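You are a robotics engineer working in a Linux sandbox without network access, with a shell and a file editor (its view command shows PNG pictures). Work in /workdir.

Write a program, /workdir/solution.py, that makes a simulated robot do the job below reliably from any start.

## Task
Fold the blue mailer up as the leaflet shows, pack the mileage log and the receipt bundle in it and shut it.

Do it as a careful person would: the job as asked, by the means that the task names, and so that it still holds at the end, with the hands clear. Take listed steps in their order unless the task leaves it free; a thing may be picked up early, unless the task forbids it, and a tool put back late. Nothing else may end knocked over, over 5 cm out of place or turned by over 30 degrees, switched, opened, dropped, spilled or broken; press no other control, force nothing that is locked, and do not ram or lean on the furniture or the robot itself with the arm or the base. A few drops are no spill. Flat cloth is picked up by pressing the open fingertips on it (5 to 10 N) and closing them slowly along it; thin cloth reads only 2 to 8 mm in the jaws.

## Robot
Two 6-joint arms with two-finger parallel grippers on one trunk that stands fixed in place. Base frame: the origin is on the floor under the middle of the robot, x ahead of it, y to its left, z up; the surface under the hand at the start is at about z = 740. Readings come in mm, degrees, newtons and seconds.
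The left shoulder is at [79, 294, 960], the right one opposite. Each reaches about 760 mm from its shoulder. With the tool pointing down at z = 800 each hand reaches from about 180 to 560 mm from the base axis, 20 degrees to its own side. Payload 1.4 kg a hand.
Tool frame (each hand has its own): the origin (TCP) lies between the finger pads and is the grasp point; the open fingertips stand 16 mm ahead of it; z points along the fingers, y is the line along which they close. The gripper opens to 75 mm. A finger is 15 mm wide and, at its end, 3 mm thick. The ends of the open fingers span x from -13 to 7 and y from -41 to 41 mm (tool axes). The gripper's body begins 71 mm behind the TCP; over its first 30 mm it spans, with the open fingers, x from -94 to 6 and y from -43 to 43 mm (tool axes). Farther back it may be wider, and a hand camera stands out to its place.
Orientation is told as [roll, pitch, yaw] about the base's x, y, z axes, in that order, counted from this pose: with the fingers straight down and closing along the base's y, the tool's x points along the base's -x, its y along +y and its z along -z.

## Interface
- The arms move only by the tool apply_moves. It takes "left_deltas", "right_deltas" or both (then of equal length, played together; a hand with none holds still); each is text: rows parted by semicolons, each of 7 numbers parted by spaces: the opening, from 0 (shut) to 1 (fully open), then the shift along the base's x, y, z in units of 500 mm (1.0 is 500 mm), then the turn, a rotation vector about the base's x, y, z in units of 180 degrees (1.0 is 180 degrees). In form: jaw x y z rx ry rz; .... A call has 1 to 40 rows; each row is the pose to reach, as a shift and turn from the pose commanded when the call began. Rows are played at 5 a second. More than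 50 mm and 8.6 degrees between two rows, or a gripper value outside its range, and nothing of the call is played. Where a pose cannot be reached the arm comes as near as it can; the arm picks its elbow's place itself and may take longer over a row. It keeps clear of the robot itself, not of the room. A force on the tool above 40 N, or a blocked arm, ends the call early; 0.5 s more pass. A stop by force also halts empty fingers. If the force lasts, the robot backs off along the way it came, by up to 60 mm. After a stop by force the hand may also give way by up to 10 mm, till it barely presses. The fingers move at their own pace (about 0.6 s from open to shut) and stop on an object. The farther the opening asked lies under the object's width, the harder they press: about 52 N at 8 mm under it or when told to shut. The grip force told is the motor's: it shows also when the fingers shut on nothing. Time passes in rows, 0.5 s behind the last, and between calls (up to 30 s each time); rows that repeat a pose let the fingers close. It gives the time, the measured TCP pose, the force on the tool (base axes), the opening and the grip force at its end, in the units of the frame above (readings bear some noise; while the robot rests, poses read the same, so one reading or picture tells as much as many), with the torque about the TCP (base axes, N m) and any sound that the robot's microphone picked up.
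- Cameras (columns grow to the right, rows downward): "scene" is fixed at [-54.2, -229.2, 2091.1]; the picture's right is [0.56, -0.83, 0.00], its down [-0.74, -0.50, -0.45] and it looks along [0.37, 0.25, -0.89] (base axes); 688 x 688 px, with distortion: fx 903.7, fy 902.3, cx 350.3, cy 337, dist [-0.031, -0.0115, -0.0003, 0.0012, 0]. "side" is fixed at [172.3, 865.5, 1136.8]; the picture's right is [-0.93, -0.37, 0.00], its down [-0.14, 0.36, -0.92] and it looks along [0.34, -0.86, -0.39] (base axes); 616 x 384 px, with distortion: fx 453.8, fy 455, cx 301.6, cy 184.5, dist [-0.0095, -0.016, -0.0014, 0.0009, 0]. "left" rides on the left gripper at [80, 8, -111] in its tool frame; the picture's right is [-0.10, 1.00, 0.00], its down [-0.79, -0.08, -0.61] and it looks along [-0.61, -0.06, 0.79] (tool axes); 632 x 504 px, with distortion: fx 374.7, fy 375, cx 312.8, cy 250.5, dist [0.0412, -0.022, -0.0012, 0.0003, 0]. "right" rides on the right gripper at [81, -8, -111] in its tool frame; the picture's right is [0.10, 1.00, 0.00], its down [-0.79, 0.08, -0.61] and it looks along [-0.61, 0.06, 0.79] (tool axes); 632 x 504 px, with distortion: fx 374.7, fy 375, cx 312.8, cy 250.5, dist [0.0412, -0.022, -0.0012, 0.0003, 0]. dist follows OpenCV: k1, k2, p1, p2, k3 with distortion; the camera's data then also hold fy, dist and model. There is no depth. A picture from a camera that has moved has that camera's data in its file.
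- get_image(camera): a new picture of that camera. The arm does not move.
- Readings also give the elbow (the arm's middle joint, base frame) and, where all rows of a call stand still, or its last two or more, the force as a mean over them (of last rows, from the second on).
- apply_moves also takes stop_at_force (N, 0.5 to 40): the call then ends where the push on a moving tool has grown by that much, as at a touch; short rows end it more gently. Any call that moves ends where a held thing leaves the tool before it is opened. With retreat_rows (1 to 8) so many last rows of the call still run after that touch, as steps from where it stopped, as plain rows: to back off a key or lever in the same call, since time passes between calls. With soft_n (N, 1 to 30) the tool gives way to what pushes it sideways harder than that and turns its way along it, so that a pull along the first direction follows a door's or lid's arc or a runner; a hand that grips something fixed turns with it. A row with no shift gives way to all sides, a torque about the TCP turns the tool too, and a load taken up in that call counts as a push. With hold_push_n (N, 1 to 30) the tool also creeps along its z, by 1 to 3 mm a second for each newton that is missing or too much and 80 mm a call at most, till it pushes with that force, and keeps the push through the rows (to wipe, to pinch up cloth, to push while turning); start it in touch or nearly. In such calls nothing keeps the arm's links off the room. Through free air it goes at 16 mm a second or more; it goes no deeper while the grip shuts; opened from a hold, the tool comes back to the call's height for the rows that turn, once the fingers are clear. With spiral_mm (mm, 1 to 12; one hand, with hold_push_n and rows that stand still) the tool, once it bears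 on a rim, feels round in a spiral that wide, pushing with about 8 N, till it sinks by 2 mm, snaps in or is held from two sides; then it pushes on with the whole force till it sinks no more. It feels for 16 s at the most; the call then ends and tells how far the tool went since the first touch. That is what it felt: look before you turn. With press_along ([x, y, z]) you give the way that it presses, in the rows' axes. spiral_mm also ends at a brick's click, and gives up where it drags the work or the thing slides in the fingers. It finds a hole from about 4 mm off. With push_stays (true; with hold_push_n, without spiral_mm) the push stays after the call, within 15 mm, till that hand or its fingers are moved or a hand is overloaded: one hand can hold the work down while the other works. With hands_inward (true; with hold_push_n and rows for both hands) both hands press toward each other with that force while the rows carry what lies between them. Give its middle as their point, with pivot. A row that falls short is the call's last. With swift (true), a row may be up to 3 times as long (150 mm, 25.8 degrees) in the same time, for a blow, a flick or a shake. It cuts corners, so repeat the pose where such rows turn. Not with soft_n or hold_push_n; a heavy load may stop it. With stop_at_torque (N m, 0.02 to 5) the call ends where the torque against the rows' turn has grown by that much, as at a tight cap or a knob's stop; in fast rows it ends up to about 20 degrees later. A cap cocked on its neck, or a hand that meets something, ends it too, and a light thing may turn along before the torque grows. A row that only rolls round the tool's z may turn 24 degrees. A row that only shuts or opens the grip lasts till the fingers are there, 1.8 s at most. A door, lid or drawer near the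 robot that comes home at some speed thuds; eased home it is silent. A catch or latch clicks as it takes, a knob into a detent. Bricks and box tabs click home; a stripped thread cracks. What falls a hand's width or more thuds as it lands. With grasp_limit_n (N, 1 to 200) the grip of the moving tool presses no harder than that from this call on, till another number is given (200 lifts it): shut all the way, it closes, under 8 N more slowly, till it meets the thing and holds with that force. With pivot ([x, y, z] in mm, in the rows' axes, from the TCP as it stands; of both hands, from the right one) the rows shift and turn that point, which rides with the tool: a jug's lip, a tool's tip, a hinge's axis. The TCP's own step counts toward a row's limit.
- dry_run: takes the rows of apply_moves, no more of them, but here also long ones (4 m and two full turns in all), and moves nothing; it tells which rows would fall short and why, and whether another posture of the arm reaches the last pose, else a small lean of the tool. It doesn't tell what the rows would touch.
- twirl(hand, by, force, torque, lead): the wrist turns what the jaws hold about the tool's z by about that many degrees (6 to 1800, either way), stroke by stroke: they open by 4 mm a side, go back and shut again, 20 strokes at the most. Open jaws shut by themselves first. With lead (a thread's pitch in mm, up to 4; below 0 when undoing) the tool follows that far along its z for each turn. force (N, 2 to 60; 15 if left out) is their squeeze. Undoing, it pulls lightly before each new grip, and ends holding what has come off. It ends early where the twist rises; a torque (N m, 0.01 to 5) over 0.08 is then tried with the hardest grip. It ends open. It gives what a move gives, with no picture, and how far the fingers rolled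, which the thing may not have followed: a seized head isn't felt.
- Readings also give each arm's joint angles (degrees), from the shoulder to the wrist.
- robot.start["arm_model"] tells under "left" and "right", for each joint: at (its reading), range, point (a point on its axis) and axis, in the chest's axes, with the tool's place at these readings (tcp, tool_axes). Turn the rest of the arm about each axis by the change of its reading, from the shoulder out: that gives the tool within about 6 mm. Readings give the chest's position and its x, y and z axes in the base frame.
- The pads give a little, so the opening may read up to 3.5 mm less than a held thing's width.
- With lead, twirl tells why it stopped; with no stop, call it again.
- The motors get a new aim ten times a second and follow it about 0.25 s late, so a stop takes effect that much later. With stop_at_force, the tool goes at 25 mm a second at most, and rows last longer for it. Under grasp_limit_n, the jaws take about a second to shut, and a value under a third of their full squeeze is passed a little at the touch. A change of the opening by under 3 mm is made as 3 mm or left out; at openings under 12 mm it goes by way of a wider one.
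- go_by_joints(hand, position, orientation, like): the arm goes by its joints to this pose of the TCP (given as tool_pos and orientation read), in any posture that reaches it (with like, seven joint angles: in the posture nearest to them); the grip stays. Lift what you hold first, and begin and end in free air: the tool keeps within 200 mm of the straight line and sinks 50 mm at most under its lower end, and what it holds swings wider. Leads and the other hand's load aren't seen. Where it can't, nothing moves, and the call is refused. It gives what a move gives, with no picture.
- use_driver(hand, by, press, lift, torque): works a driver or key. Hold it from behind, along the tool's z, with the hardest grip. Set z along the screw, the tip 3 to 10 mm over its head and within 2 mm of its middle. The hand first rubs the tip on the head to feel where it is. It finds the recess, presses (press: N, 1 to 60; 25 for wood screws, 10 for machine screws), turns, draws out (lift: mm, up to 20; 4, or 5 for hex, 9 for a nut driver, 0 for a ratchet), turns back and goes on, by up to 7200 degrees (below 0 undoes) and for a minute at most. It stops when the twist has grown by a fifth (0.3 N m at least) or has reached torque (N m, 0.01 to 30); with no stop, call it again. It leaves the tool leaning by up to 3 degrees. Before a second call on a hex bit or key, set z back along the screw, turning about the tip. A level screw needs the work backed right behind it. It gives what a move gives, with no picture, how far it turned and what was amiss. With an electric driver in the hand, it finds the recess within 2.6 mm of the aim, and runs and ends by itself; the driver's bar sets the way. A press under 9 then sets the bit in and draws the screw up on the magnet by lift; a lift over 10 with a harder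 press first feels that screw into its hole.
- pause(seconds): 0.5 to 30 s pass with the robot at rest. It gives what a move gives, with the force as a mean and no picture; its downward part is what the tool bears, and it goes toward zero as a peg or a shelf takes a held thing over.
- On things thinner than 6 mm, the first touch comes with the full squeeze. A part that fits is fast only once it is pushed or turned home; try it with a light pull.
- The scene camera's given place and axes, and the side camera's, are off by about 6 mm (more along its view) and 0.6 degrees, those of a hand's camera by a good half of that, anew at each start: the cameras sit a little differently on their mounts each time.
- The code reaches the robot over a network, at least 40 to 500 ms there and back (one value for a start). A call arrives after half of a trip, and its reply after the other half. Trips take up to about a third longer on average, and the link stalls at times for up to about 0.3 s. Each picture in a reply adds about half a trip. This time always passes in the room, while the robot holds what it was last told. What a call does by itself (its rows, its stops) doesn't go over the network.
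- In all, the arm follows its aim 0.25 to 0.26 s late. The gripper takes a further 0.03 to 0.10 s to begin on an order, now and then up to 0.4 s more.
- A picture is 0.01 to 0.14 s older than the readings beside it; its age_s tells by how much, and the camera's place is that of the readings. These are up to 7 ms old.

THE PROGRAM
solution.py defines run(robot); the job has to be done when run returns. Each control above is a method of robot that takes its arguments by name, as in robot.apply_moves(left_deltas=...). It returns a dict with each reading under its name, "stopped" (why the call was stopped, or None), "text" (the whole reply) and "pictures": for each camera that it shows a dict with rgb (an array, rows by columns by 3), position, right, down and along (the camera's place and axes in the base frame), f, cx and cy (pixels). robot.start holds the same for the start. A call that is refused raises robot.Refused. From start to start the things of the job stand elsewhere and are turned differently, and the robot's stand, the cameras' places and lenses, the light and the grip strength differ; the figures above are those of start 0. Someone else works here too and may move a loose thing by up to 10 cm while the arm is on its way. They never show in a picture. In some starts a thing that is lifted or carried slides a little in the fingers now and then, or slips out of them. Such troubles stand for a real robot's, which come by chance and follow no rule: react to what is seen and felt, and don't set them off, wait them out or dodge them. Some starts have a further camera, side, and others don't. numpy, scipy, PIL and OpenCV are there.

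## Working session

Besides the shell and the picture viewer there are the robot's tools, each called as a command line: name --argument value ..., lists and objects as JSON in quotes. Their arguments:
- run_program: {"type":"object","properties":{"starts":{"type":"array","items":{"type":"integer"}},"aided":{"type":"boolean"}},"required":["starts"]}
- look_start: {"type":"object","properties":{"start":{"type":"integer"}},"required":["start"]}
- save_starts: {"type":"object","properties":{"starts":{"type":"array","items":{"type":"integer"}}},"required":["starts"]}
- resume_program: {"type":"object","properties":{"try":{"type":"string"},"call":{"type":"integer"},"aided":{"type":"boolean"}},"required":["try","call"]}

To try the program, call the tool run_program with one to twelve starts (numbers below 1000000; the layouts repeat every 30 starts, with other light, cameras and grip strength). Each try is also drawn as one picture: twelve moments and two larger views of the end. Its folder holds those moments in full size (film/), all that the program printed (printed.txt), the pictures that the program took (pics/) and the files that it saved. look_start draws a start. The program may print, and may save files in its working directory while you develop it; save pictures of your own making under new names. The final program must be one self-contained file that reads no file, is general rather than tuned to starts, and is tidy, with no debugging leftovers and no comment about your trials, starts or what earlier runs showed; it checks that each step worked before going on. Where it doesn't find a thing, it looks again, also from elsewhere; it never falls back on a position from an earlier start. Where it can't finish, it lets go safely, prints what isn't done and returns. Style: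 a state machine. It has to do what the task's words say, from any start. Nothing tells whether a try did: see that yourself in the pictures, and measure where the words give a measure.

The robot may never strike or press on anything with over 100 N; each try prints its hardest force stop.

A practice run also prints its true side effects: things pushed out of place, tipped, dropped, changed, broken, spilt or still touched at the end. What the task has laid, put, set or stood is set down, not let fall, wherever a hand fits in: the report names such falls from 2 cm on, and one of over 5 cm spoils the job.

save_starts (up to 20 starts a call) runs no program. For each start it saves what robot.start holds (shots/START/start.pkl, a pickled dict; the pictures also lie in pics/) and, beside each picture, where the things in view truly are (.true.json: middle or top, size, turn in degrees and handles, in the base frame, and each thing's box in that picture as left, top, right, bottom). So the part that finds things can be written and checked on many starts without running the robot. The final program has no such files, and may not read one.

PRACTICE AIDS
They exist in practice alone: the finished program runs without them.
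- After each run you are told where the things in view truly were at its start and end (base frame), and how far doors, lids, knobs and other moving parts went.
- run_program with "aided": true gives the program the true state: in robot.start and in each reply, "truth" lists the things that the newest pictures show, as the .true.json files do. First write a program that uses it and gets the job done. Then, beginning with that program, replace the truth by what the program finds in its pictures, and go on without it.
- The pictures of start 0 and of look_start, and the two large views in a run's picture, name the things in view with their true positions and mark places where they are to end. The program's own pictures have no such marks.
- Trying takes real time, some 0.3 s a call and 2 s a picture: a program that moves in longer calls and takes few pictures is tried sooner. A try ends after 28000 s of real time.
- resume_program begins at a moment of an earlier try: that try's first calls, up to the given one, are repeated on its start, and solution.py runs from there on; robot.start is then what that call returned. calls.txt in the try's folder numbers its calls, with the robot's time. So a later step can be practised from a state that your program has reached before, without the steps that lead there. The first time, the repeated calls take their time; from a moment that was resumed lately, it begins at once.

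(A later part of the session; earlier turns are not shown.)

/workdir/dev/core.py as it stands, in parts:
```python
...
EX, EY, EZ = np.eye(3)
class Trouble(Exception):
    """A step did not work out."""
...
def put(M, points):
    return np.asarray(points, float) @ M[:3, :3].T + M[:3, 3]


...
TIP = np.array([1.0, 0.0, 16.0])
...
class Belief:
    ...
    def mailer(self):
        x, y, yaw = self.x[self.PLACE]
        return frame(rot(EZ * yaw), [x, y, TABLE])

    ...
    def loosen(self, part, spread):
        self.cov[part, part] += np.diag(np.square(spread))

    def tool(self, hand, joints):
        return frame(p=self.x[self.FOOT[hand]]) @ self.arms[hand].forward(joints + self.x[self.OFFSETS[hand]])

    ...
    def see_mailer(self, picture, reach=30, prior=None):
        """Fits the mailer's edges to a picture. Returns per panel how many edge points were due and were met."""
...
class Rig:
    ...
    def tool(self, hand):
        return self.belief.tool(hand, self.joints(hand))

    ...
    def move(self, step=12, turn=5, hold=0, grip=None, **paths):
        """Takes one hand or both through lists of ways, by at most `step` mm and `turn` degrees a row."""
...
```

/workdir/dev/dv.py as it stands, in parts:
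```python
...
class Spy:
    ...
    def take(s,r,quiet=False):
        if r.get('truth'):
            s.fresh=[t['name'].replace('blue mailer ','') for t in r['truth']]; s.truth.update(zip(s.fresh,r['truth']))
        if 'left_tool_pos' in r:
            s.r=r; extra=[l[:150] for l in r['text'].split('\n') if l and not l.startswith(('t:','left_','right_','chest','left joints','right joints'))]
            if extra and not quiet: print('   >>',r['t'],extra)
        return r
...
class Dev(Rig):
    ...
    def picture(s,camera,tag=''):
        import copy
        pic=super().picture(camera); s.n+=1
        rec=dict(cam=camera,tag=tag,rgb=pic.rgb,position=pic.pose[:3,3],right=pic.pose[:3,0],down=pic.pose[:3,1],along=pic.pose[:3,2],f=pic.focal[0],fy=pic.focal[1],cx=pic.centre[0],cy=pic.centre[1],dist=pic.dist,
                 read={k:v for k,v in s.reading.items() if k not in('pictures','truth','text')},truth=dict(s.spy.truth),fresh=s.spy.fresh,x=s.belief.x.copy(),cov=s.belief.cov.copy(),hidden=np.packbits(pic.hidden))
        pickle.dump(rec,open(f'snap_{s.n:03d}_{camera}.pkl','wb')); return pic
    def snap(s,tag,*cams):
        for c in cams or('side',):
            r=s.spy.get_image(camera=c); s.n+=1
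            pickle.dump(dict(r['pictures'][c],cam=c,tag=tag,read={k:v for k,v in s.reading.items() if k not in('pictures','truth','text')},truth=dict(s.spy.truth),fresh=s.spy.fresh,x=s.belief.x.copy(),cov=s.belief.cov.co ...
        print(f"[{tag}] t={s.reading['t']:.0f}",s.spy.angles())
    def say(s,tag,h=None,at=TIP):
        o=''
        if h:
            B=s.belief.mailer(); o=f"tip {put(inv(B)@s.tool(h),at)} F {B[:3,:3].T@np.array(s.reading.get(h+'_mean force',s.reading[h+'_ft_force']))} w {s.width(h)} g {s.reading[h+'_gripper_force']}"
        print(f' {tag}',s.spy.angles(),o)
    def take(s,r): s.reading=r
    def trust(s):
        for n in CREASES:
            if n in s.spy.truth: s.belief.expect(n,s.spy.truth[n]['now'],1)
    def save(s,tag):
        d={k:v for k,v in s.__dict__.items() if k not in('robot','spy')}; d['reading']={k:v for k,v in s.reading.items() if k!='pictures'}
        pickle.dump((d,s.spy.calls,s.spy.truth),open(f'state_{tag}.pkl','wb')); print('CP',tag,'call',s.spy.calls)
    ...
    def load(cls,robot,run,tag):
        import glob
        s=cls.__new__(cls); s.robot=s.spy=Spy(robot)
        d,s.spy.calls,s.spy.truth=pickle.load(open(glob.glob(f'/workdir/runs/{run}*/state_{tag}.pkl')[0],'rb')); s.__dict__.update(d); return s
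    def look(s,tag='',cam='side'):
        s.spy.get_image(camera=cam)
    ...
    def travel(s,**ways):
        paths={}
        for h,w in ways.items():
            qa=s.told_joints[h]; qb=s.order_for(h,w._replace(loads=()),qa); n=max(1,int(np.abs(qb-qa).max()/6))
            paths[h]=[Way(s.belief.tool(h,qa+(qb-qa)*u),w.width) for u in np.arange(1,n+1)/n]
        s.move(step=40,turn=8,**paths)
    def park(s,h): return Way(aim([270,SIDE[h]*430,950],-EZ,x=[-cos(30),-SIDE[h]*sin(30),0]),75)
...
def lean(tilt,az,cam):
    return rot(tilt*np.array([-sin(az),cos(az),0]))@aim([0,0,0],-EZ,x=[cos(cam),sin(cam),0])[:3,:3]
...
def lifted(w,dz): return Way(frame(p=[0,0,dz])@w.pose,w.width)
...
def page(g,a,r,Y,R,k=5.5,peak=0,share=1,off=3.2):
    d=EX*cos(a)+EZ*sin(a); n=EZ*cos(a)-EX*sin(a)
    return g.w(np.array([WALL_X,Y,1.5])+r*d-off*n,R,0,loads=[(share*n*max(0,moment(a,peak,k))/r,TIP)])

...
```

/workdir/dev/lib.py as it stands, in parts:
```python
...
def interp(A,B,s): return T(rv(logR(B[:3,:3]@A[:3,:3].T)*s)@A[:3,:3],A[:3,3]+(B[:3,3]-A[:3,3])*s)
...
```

```bash
cd /workdir/dev; cat >> dv.py <<'E'

def find_slot(g,h,s,R,F=5):
    b=g.belief; W=lambda Y,z=3,F=0:g.w([0,s*Y,z],R,0,loads=[(-F*EZ,TIP)])
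    g.travel(**{h:lifted(W(76),80)}); g.move(**{h:[lifted(W(76),25)]},hold=1); b.loosen(b.PLACE,[2,2,1]); b.see_mailer(g.picture(h))
    def tap(Y):
        g.move(**{h:[W(Y,10),W(Y),W(Y,3,F)]},step=6,hold=1); p=put(inv(b.mailer())@g.tool(h),TIP); print('  tap',Y,p); return p
    ref=tap(68); fix=68-s*ref[1]
    for d in(0,2,-2,4,-4,1,-1):
        p=tap(76.8+d)
        if p[2]<ref[2]-1.6: return p
    raise Trouble('no slot')
E
cat > exp.py <<'E'
from dv import *
def run(robot):
    g=Dev.load(robot,'020','cal'); b=g.belief; h='left'
    R=lean(0,0,180); p=find_slot(g,h,1,R); g.save('slot')
    w=g.goal[h]
    g.move(left=[w._replace(width=12)],hold=3); g.look(); g.say('open',h)
    w=g.goal[h]
    for z in(15,30,50):
        g.move(left=[lifted(w,z)],step=8,hold=1); g.look(); g.say(z,h)
    g.snap('up','side',h); g.take(g.spy.pause(seconds=10)); g.snap('later','side')
    g.move(left=[lifted(w,90)],step=8,hold=1); g.snap('90','side'); g.take(g.spy.pause(seconds=10)); g.look(); g.say('later',h)
E
```

```text
(no output)
```

resume_program --try "020_start27" --call 25 --aided true

```text
start 27: the program ran to its end; ended at 94 s after 22 calls; force stops 0; side effects: records box is still touched; picture: runs/037_start27/film.png
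truly, at the start (base frame, mm): blue mailer middle [377.0, 93.0, 741.0], turned -98.0 degrees; mileage log middle [536.0, -284.0, 752.0], turned -127.0 degrees; blue mailer inside top [381.0, 93.0, 743.0], turned -98.0 degrees; receipt bundle middle [461.0, -219.0, 752.0], turned -136.0 degrees; blue mailer front wall middle [304.0, 103.0, 741.0], turned to 0.0 degrees (shut 90.0, open 0.0); blue mailer right front ear middle [292.0, 4.0, 741.0], turned to -0.0 degrees (shut 90.0, open 0.0); blue mailer right outer wall middle [362.0, -17.0, 741.0], turned to -0.0 degrees (shut 90.0, open 0.0); blue mailer left front ear middle [319.0, 202.0, 741.0], turned to -0.0 degrees (shut 90.0, open 0.0); blue mailer back wall middle [451.0, 83.0, 741.0], turned to -0.0 degrees (shut 90.0, open 0.0); blue mailer left outer wall middle [392.0, 203.0, 741.0], turned to -0.0 degrees (shut 90.0, open 0.0); blue mailer right wall top middle [358.0, -47.0, 741.0], turned to -0.0 degrees (shut 90.0, open 0.0); blue mailer right back ear middle [436.0, -15.0, 741.0], turned to 0.0 degrees (shut 90.0, open 0.0); blue mailer left wall top middle [396.0, 234.0, 741.0], turned to -0.0 degrees (shut 90.0, open 0.0); blue mailer right inner wall middle [354.0, -77.0, 741.0], turned to -0.0 degrees (shut 90.0, open 0.0); blue mailer left back ear middle [462.0, 183.0, 741.0], turned to 0.0 degrees (shut 90.0, open 0.0); blue mailer left inner wall middle [400.0, 264.0, 741.0], turned to -0.0 degrees (shut 90.0, open 0.0)
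truly, at the end (base frame, mm): blue mailer middle [377.0, 96.0, 826.0], turned -97.0 degrees; mileage log middle [536.0, -284.0, 752.0], turned -127.0 degrees; blue mailer inside top [381.0, 95.0, 827.0], turned -97.0 degrees; receipt bundle middle [461.0, -219.0, 752.0], turned -136.0 degrees; blue mailer left outer wall middle [391.0, 206.0, 830.0], turned to 0.0 degrees (shut 90.0, open 0.0); blue mailer left wall top middle [395.0, 236.0, 832.0], turned to -0.0 degrees (shut 90.0, open 0.0); blue mailer left front ear middle [318.0, 204.0, 831.0], turned to 0.0 degrees (shut 90.0, open 0.0); blue mailer left back ear middle [461.0, 186.0, 829.0], turned to 0.0 degrees (shut 90.0, open 0.0); blue mailer left inner wall middle [399.0, 266.0, 833.0], turned to -0.0 degrees (shut 90.0, open 0.0); blue mailer front wall middle [304.0, 105.0, 827.0], turned to 0.0 degrees (shut 90.0, open 0.0); blue mailer back wall middle [450.0, 86.0, 824.0], turned to 0.1 degrees (shut 90.0, open 0.0); blue mailer left lid wing middle [534.0, 168.0, 827.0], turned to 0.0 degrees (shut 90.0, open 0.0); blue mailer lid middle [522.0, 77.0, 823.0], turned to 0.0 degrees (shut 90.0, open 0.0); blue mailer right outer wall middle [363.0, -14.0, 821.0], turned to -0.0 degrees (shut 90.0, open 0.0); blue mailer right front ear middle [292.0, 6.0, 823.0], turned to -0.0 degrees (shut 90.0, open 0.0); blue mailer right back ear middle [436.0, -12.0, 820.0], turned to 0.0 degrees (shut 90.0, open 0.0)
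truly, parts that move: blue mailer front wall turns from 90 (shut) to 0 (open) degrees: 0 at the start, 0 to 0 on the way, 0 at the end; blue mailer right front ear turns from 90 (shut) to 0 (open) degrees: -0 at the start, -0 to -0 on the way, -0 at the end; blue mailer right outer wall turns from 90 (shut) to 0 (open) degrees: -0 at the start, -0 to -0 on the way, -0 at the end; blue mailer left front ear turns from 90 (shut) to 0 (open) degrees: -0 at the start, -0 to -0 on the way, 0 at the end; blue mailer back wall turns from 90 (shut) to 0 (open) degrees: -0 at the start, -0 to 0.2 on the way, 0.1 at the end; blue mailer left outer wall turns from 90 (shut) to 0 (open) degrees: -0 at the start, -0 to -0 on the way, 0 at the end; blue mailer right wall top turns from 90 (shut) to 0 (open) degrees: -0 at the start, -0 to -0 on the way, -0 at the end; blue mailer right back ear turns from 90 (shut) to 0 (open) degrees: 0 at the start, 0 to 0 on the way, 0 at the end
```

```bash
/workdir/lg | cut -c1-200
```

```text
/workdir/runs/037_start27
  tap 68 [-0.6 68.3  3.2]
  tap 76.8 [ 1.  75.2  3. ]
  tap 78.8 [-0.2 78.3  0.3]
CP slot call 31
 open box [377.0, 94.0] -8 tilt 0  tip [-0.2 78.1  0.3] F [ 1.2 -0.3  3.8] w 0.0 g 0.2
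 15 box [376.0, 95.0] -8 tilt 0  tip [-1.9 79.1 14.4] F [ 0.7  0.8 -1.6] w 0.0 g 0.1
 30 box [375.0, 96.0] -8 tilt 1  tip [-3.1 79.6 28.3] F [-0.4  0.1 -2.1] w 0.0 g 0.0
 50 box [375.0, 96.0] -8 tilt 1  tip [-2.6 80.3 48.5] F [-0.6  0.  -0.8] w 0.0 g 0.0
[up] t=70 box [375.0, 96.0] -8 tilt 1 
[later] t=81 box [376.0, 96.0] -8 tilt 1 
[90] t=83 box [376.0, 96.0] -8 tilt 2 
 later box [377.0, 96.0] -7 tilt 3  tip [-1.3 79.5 88.9] F [ 0.1  0.  -1. ] w 0.0 g 0.1
```

```bash
cd /workdir/dev; cat > exp.py <<'E'
from dv import *
def run(robot):
    g=Dev.load(robot,'032','a'); b=g.belief
    g.travel(left=g.park('left')); b.loosen(b.PLACE,[4,4,2]); b.see_mailer(g.picture('scene'),10)
    RH=lean(25,235,290)
    w=g.w([-88,-20,3],RH,0); g.travel(right=lifted(w,90)); g.move(right=[lifted(w,30)],hold=1)
    b.see_mailer(g.picture('right')); w=g.w([-88,-20,3],RH,0)
    g.move(right=[w,w._replace(loads=[(-8*EZ,TIP)])],step=8,hold=1)
    Rf=lambda az:lean(52,az,az+90); w=g.w([85,150,10],Rf(115),0)
    g.travel(left=lifted(w,80)); g.move(left=[lifted(w,40),w,g.w([95,60,14],Rf(115),0)]); g.snap('under','side'); g.say('','left')
    w=g.w([-10,15,3],RH,0)
    g.move(right=[lifted(g.goal['right'],40),lifted(w,30),w,w._replace(loads=[(-28*EZ,TIP)])],step=10,hold=1); g.snap('held','side'); g.say('','right')
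    g.save('held')
    for A in([20,30,40,50,60],[70,80,90],[100,110],[120],[130],[140],[150]):
        g.move(left=[page(g,a,47,np.interp(a,[30,80],[60,50]),Rf(np.interp(a,[30,80],[115,90]))) for a in A],step=10); g.look(); g.say(A[-1],'left')
        if A[-1] in(60,110,140,150): g.snap('','side')
    g.move(left=[page(g,a,47,50,Rf(90),peak=140) for a in(120,100,80,60)]+[g.w([85,150,60],Rf(110),0)],step=15); g.snap('end','side'); g.trust()
    g.save('a')
E
python3 fake.py | cut -c1-100 | tail -4
```

```text
  L [12.6 50.  34.2] q[  3.  54.  95.  46.  45. -14.]:   R [-10.  15.   3.] q[ 58.  64.  86.  34.  8
150  L [ 7.4 50.  27.8] q[  3.  54.  96.  43.  45. -14.]:   R [-10.  15.   3.] q[ 58.  64.  86.  34.
  L [ 7.4 50.  27.8] q[  3.  54.  96.  43.  45. -14.]:   R [-10.  15.   3.] q[ 58.  64.  86.  34.  8
end  L [ 85. 150.  60.] q[-10.  55.  79.  46.  38.  -2.]:   R [-10.  15.   3.] q[ 58.  64.  86.  34.
```

```bash
cd /workdir; ls; ls dev src runs | head -120; cat dev/exp.py
```

```text
dev
lg
pics
runs
shots
solution.py
src
start0
dev:
__pycache__
avg.py
body.py
cal22.pkl
calfit.py
calfit2.py
clear.py
core.py
dv.py
exp.py
fake.py
fitk.py
lagfit.py
lagfit2.py
lagfit3.py
lib.py
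mk.py
rect.py
sheet.py
t1.py
t2.py
t3.py
tips.py
top.py
vis0.py

runs:
003_start0
004_start0
005_start22
006_start22
007_start22
008_start22
009_start22
010_start22
011_start22
012_start22
013_start22
014_start22
015_start22
016_start22
017_start27
018_start27
019_start27
020_start27
021_start27
022_start27
023_start27
024_start27
025_start27
026_start27
027_start12
027_start27
028_start27
029_start12
029_start27
030_start27
031_start27
032_start27
033_start27
034_start25
035_start25
036_start27
037_start27

src:
a_geom.py
b_mailer.py
c_vision.py
d_rig.py
from dv import *
def run(robot):
    g=Dev.load(robot,'032','a'); b=g.belief
    g.travel(left=g.park('left')); b.loosen(b.PLACE,[4,4,2]); b.see_mailer(g.picture('scene'),10)
    RH=lean(25,235,290)
    w=g.w([-88,-20,3],RH,0); g.travel(right=lifted(w,90)); g.move(right=[lifted(w,30)],hold=1)
    b.see_mailer(g.picture('right')); w=g.w([-88,-20,3],RH,0)
    g.move(right=[w,w._replace(loads=[(-8*EZ,TIP)])],step=8,hold=1)
    Rf=lambda az:lean(52,az,az+90); w=g.w([85,150,10],Rf(115),0)
    g.travel(left=lifted(w,80)); g.move(left=[lifted(w,40),w,g.w([95,60,14],Rf(115),0)]); g.snap('under','side'); g.say('','left')
    w=g.w([-10,15,3],RH,0)
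    g.move(right=[lifted(g.goal['right'],40),lifted(w,30),w,w._replace(loads=[(-28*EZ,TIP)])],step=10,hold=1); g.snap('held','side'); g.say('','right')
    g.save('held')
    for A in([20,30,40,50,60],[70,80,90],[100,110],[120],[130],[140],[150]):
        g.move(left=[page(g,a,47,np.interp(a,[30,80],[60,50]),Rf(np.interp(a,[30,80],[115,90]))) for a in A],step=10); g.look(); g.say(A[-1],'left')
        if A[-1] in(60,110,140,150): g.snap('','side')
    g.move(left=[page(g,a,47,50,Rf(90),peak=140) for a in(120,100,80,60)]+[g.w([85,150,60],Rf(110),0)],step=15); g.snap('end','side'); g.trust()
    g.save('a')
```

```bash
cd /workdir; cat src/a_geom.py src/b_mailer.py src/d_rig.py
```

```text
import math
from collections import namedtuple

import cv2
import numpy as np
from numpy.linalg import inv, norm

TABLE = 740.0
HANDS = ('left', 'right')
OTHER = {'left': 'right', 'right': 'left'}
SIDE = {'left': 1, 'right': -1}
EX, EY, EZ = np.eye(3)


class Trouble(Exception):
    """A step did not work out."""


# ---------------------------------------------------------------- geometry (mm, degrees)

def sin(a):
    return math.sin(math.radians(a))


def cos(a):
    return math.cos(math.radians(a))


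def unit(v):
    v = np.asarray(v, float)
    return v / norm(v, axis=-1, keepdims=True)


def rot(vector):
    return cv2.Rodrigues(np.radians(np.asarray(vector, float)))[0]


def rotvec(R):
    return np.degrees(cv2.Rodrigues(np.ascontiguousarray(R[:3, :3]))[0].ravel())


def frame(R=None, p=None):
    M = np.eye(4)
    if R is not None:
        M[:3, :3] = R
    if p is not None:
        M[:3, 3] = p
    return M


def about(point, vector):
    R = rot(vector)
    return frame(R, point - R @ point)


def put(M, points):
    return np.asarray(points, float) @ M[:3, :3].T + M[:3, 3]


def between(A, B, s):
    return frame(rot(s * rotvec(B[:3, :3] @ A[:3, :3].T)) @ A[:3, :3], A[:3, 3] + s * (B[:3, 3] - A[:3, 3]))


def apart(A, B):
    return norm(A[:3, 3] - B[:3, 3]), norm(rotvec(A[:3, :3] @ B[:3, :3].T))


def squared_up(R):
    u, _, vt = np.linalg.svd(R)
    return u @ vt


DOWN = np.diag([-1.0, 1.0, -1.0])


def from_rpy(rpy):
    return rot(EZ * rpy[2]) @ rot(EY * rpy[1]) @ rot(EX * rpy[0]) @ DOWN


# ---------------------------------------------------------------- arm

JOINTS = [0, 1, 3, 4, 5, 6]
SERVO_STIFFNESS = np.array([80, 80, 80, 10, 10, 10.0])  # N m per radian
TIP = np.array([1.0, 0.0, 16.0])


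class Arm:
    """Kinematics of one arm as its motors read it."""

    def __init__(self, model, chest):
        self.at = np.array(model['at'], float)[JOINTS]
        self.limits = np.array(model['range'], float)[JOINTS]
        self.points = np.array(model['point'], float)[JOINTS] + chest
        self.axes = unit(np.array(model['axis'], float)[JOINTS])
        self.tool = frame(squared_up(np.array(model['tool_axes'], float).T), np.array(model['tcp']) + chest)

    def chain(self, q):
        """Tool pose, and a point on and the direction of each joint's axis."""
        M, points, axes = np.eye(4), [], []
        for point, axis, turn in zip(self.points, self.axes, q - self.at):
            points.append(put(M, point))
            axes.append(M[:3, :3] @ axis)
            M = M @ about(point, axis * turn)
        return M @ self.tool, np.array(points), np.array(axes)

    def forward(self, q):
        return self.chain(q)[0]

    def solve(self, pose, q):
        """Joint angles near q for a pose, and what is left of the error."""
        for _ in range(40):
            M, points, axes = self.chain(q)
            error = np.r_[pose[:3, 3] - M[:3, 3], 200 * np.radians(rotvec(pose[:3, :3] @ M[:3, :3].T))]
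            if np.abs(error).max() < 0.03:
                break
            J = np.vstack([np.cross(axes, M[:3, 3] - points).T, 200 * axes.T])
            step = np.degrees(np.linalg.solve(J.T @ J + 25 * np.eye(6), J.T @ error))
            q = np.clip(q + step * min(1, 25 / np.abs(step).max()), *self.limits.T)
        return q, norm(error)

    def give(self, q, force, at):
        """How far the soft joints give way while the tool's point `at` pushes with a force."""
        M, points, axes = self.chain(q)
        return np.degrees(np.cross(axes, put(M, at) - points) @ force / 1000 / SERVO_STIFFNESS)


# ---------------------------------------------------------------- mailer
# Its frame: origin under the middle of the base, x toward the lid, y to the left, z up.

CARD = 3.0
WALL_X, WALL_H = 46.5, 55.0
EAR_Y, OUTER_Y, TOP_Y, INNER_Y, STRIP_END = 79.9, 83.3, 138.3, 145.2, 198.0
LID_X, TUCK_X, WING_Y = 101.5, 191.0, 72.0

# hinge: a point of the crease; out: the way the panel runs from it; cuts: its cut edges, counterclockwise.
Panel = namedtuple('Panel', 'parent hinge out outline cuts')


def both_sides(half):
    return [(x, -y) for x, y in half[::-1] if y] + half


def build_panels():
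    panels = {}

    def add(name, parent, hinge, out, cuts, sx=1, sy=1):
        cuts = [np.array(cut, float)[::sx * sy] * [sx, sy] for cut in cuts[::sx * sy]]
        panels[name] = Panel(parent, np.array([hinge[0] * sx, hinge[1] * sy, CARD / 2]),
                             np.array([out[0] * sx, out[1] * sy, 0.0]), np.vstack(cuts), cuts)

    def corners(*points):
        return [[p] for p in points]

    add('base', None, (0, 0), (1, 0),
        corners((WALL_X, -OUTER_Y), (WALL_X, OUTER_Y), (-WALL_X, OUTER_Y), (-WALL_X, -OUTER_Y)))
    rim = both_sides([(90.7, 0), (91.5, 4.2), (93.8, 7.8), (97.3, 10.1), (101.5, 11), (101.5, EAR_Y)])
    add('front wall', 'base', (WALL_X, 0), (1, 0), [[(WALL_X, -EAR_Y)], rim, [(WALL_X, EAR_Y)]], sx=-1)
    add('back wall', 'base', (WALL_X, 0), (1, 0),
        corners((WALL_X, -EAR_Y), (LID_X, -EAR_Y), (LID_X, EAR_Y), (WALL_X, EAR_Y)))
    add('lid', 'back wall', (LID_X, 0), (1, 0),
        corners((LID_X, -WING_Y), (TUCK_X, -WING_Y), (TUCK_X, WING_Y), (LID_X, WING_Y)))
    add('tuck flap', 'lid', (TUCK_X, 0), (1, 0),
        [both_sides([(241, 43), (238.7, 53), (233.5, 60.5), (226, 65.4), (217, 67), (TUCK_X, 67)])])
    ear = [(99.3, EAR_Y), (98.6, 97), (84, 122), (54, 122), (50, 118), (50, EAR_Y)]
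    wing = [(185.3, WING_Y), (170, 117.5), (143, 117.5), (135, 112.5), (128, 107.5), (121, 101.8), (115.5, 96.3),
            (111, 90.5), (107.8, 85.5), (105.6, 79), (104.8, WING_Y)]
    for hand, s in SIDE.items():
        add(hand + ' front ear', 'front wall', (0, EAR_Y), (0, 1), [ear], sx=-1, sy=s)
        add(hand + ' back ear', 'back wall', (0, EAR_Y), (0, 1), [ear], sy=s)
        add(hand + ' lid wing', 'lid', (0, WING_Y), (0, 1), [wing], sy=s)
        add(hand + ' outer wall', 'base', (0, OUTER_Y), (0, 1),
            [[(48, OUTER_Y), (48, TOP_Y)], [(-48, TOP_Y), (-48, OUTER_Y)]], sy=s)
        add(hand + ' wall top', hand + ' outer wall', (0, TOP_Y), (0, 1),
            [[(44, TOP_Y), (44, INNER_Y)], [(-44, INNER_Y), (-44, TOP_Y)]], sy=s)
        add(hand + ' inner wall', hand + ' wall top', (0, INNER_Y), (0, 1),
            [[(44, INNER_Y), (41, STRIP_END), (11, STRIP_END)], [(-11, STRIP_END), (-41, STRIP_END), (-44, INNER_Y)]],
            sy=s)
    return panels


PANELS = build_panels()
NAMES = list(PANELS)
CREASES = NAMES[1:]


def lineage(name):
    return [] if name == 'base' else lineage(PANELS[name].parent) + [name]


def unfolded(angles):
    """Each panel's pose in the mailer's frame, given the fold angles by name."""
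    poses = {'base': np.eye(4)}
    for name in CREASES:
        panel = PANELS[name]
        poses[name] = poses[panel.parent] @ about(panel.hinge, np.cross(panel.out, EZ) * angles.get(name, 0))
    return poses


def edge_samples(spacing=4.0):
    """Points along all cut edges of the flat blank: panel number, place, outward direction."""
    which, places, outward = [], [], []
    slots = [np.array([(-11, s * 76.3 - 2.5), (-11, s * 76.3 + 2.5), (11, s * 76.3 + 2.5), (11, s * 76.3 - 2.5),
                       (-11, s * 76.3 - 2.5)]) for s in (1, -1)]
    for k, name in enumerate(NAMES):
        for cut in slots if name == 'base' else PANELS[name].cuts:
            for a, b in zip(cut, cut[1:]):
                n = max(1, int(norm(b - a) / spacing))
                for i in range(n):
                    which.append(k)
                    places.append([*(a + (b - a) * (i + 0.5) / n), CARD / 2])
                    outward.append(np.cross([*unit(b - a), 0], EZ))
    return np.array(which), np.array(places), np.array(outward)


def panel_map():
    """The flat blank at two pixels a millimetre, each pixel holding its panel's number (255 outside)."""
    image = np.full((1000, 1000), 255, np.uint8)
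    for k, name in enumerate(NAMES):
        cv2.fillPoly(image, [np.round((PANELS[name].outline + 250) * 2).astype(np.int32)], k)
    return image


EDGE_PANEL, EDGE_PLACE, EDGE_OUT = edge_samples()
PANEL_MAP = panel_map()
CARRIED = np.array([[crease in lineage(name) for crease in CREASES] for name in NAMES])


def panel_at(points):
    index = np.clip(np.round((points[..., :2] + 250) * 2), 0, 999).astype(int)
    return PANEL_MAP[index[..., 1], index[..., 0]]


def first_hit(poses, eye, targets):
    """For rays from the eye: the share of the way to each target at which they meet a panel, and which."""
    share, which = np.full(len(targets), np.inf), np.full(len(targets), -1)
    for k, name in enumerate(NAMES):
        back = inv(poses[name])
        start, way = put(back, eye), (targets - eye) @ back[:3, :3].T
        s = (CARD / 2 - start[2]) / np.where(np.abs(way[:, 2]) < 1e-6, 1e-6, way[:, 2])
        hit = (s > 0) & (s < share) & (panel_at(start + way * s[:, None]) == k)
        share[hit], which[hit] = s[hit], k
    return share, which


# ---------------------------------------------------------------- the robot

FULL_WIDTH = 75.0
# pose: where the tool truly is to be; width: the opening in mm; loads: pairs of a force that it exerts and where.
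Way = namedtuple('Way', 'pose width loads', defaults=(None, ()))


def aim(place, z, x=None, y=None, at=TIP):
    """Tool pose with its point `at` on a place, pointing along z, its x or y as near as can be to the one given."""
    z = unit(z)
    y = unit(np.cross(z, x if y is None else np.cross(y, z)))
    R = np.array([np.cross(y, z), y, z]).T
    return frame(R, np.asarray(place, float) - R @ at)


def pad(finger, width):
    """The end of one finger's pad in the tool's frame."""
    return TIP + [0, finger * width / 2, 0]


class Rig:
    """Moves the hands to true poses and keeps the belief up to date."""

    def __init__(self, robot):
        self.robot, self.reading = robot, robot.start
        chest = np.array(robot.start['chest position'], float).round()
        self.arms = {hand: Arm(robot.start['arm_model'][hand], chest) for hand in HANDS}
        self.belief = Belief(self.arms)
        self.told = {hand: self.read_pose(hand) for hand in HANDS}
        self.told_joints = {hand: self.joints(hand) for hand in HANDS}
        self.told_width = {hand: min(FULL_WIDTH, self.width(hand)) for hand in HANDS}
        self.goal = {hand: Way(self.tool(hand), self.told_width[hand]) for hand in HANDS}

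    def read_pose(self, hand):
        return frame(from_rpy(self.reading[hand + '_orientation']), self.reading[hand + '_tool_pos'])

    def joints(self, hand):
        return self.arms[hand].solve(self.read_pose(hand), np.array(self.reading[hand + '_joint angles'])[JOINTS])[0]

    def width(self, hand):
        return self.reading[hand + '_width']

    def tool(self, hand):
        return self.belief.tool(hand, self.joints(hand))

    def order_for(self, hand, way, near):
        """The joint angles to command so that the soft arm comes to lie as the way asks."""
        q, error = self.belief.joints_for(hand, way.pose, near)
        if error > 2:
            raise Trouble(f'the {hand} hand cannot reach {way.pose[:3, 3].round()}')
        return q + sum(self.arms[hand].give(q, force, at) for force, at in way.loads)

    def move(self, step=12, turn=5, hold=0, grip=None, **paths):
        """Takes one hand or both through lists of ways, by at most `step` mm and `turn` degrees a row."""
        rows = {hand: [] for hand in paths}
        last = {hand: (self.told[hand], self.told_width[hand], self.told_joints[hand]) for hand in paths}
        for i in range(max(map(len, paths.values()))):
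            ahead = {}
            for hand, ways in paths.items():
                way = ways[min(i, len(ways) - 1)]
                q = self.order_for(hand, way, last[hand][2])
                ahead[hand] = (self.arms[hand].forward(q), last[hand][1] if way.width is None else way.width, q)
            gaps = np.array([apart(last[hand][0], ahead[hand][0]) for hand in paths]) / [step, turn]
            count = max(1, math.ceil(gaps.max() - 1e-6))
            for hand in paths:
                (A, a, qa), (B, b, qb) = last[hand], ahead[hand]
                rows[hand] += [(between(A, B, s), a + s * (b - a), qa + s * (qb - qa))
                               for s in np.arange(1, count + 1) / count]
            last = ahead
        for hand in paths:
            rows[hand] += rows[hand][-1:] * hold
            self.goal[hand] = paths[hand][-1]._replace(width=last[hand][1])
        for first in range(0, len(rows[hand]), 40):
            self.play({hand: rows[hand][first:first + 40] for hand in paths}, grip)

    def play(self, rows, grip):
        call = {} if grip is None else {'grasp_limit_n': grip}
        for hand, part in rows.items():
            told = self.told[hand]
            call[hand + '_deltas'] = ';'.join(
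                ' '.join(f'{v:.6f}' for v in (min(1, max(0, width / FULL_WIDTH)), *(pose[:3, 3] - told[:3, 3]) / 500,
                                              *rotvec(pose[:3, :3] @ told[:3, :3].T) / 180))
                for pose, width, _ in part)
        self.reading = self.robot.apply_moves(**call)
        for hand, part in rows.items():
            self.told[hand], self.told_width[hand], self.told_joints[hand] = part[-1]
        if self.reading['stopped'] or 'out of reach' in self.reading['text']:
            for hand in rows:
                self.told[hand], self.told_joints[hand] = self.read_pose(hand), self.joints(hand)
                self.goal[hand] = Way(self.tool(hand), self.told_width[hand])
            raise Trouble(f'a move was cut short: {self.reading["stopped"] or "out of reach"}')

    def picture(self, camera):
        picture = Picture(camera, self.robot.get_image(camera=camera)['pictures'][camera])
        if camera in HANDS:
            picture.mount = inv(self.read_pose(camera)) @ picture.pose
            picture.joints, picture.width = self.joints(camera), self.width(camera)
        back = inv(self.belief.camera(picture))
        for hand in HANDS:
            hulls = hand_hulls(self.width(hand))[:3 if hand == camera else None]
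            picture.hide([put(back @ self.tool(hand), hull) for hull in hulls], 15 if camera in HANDS else 7)
        return picture
```

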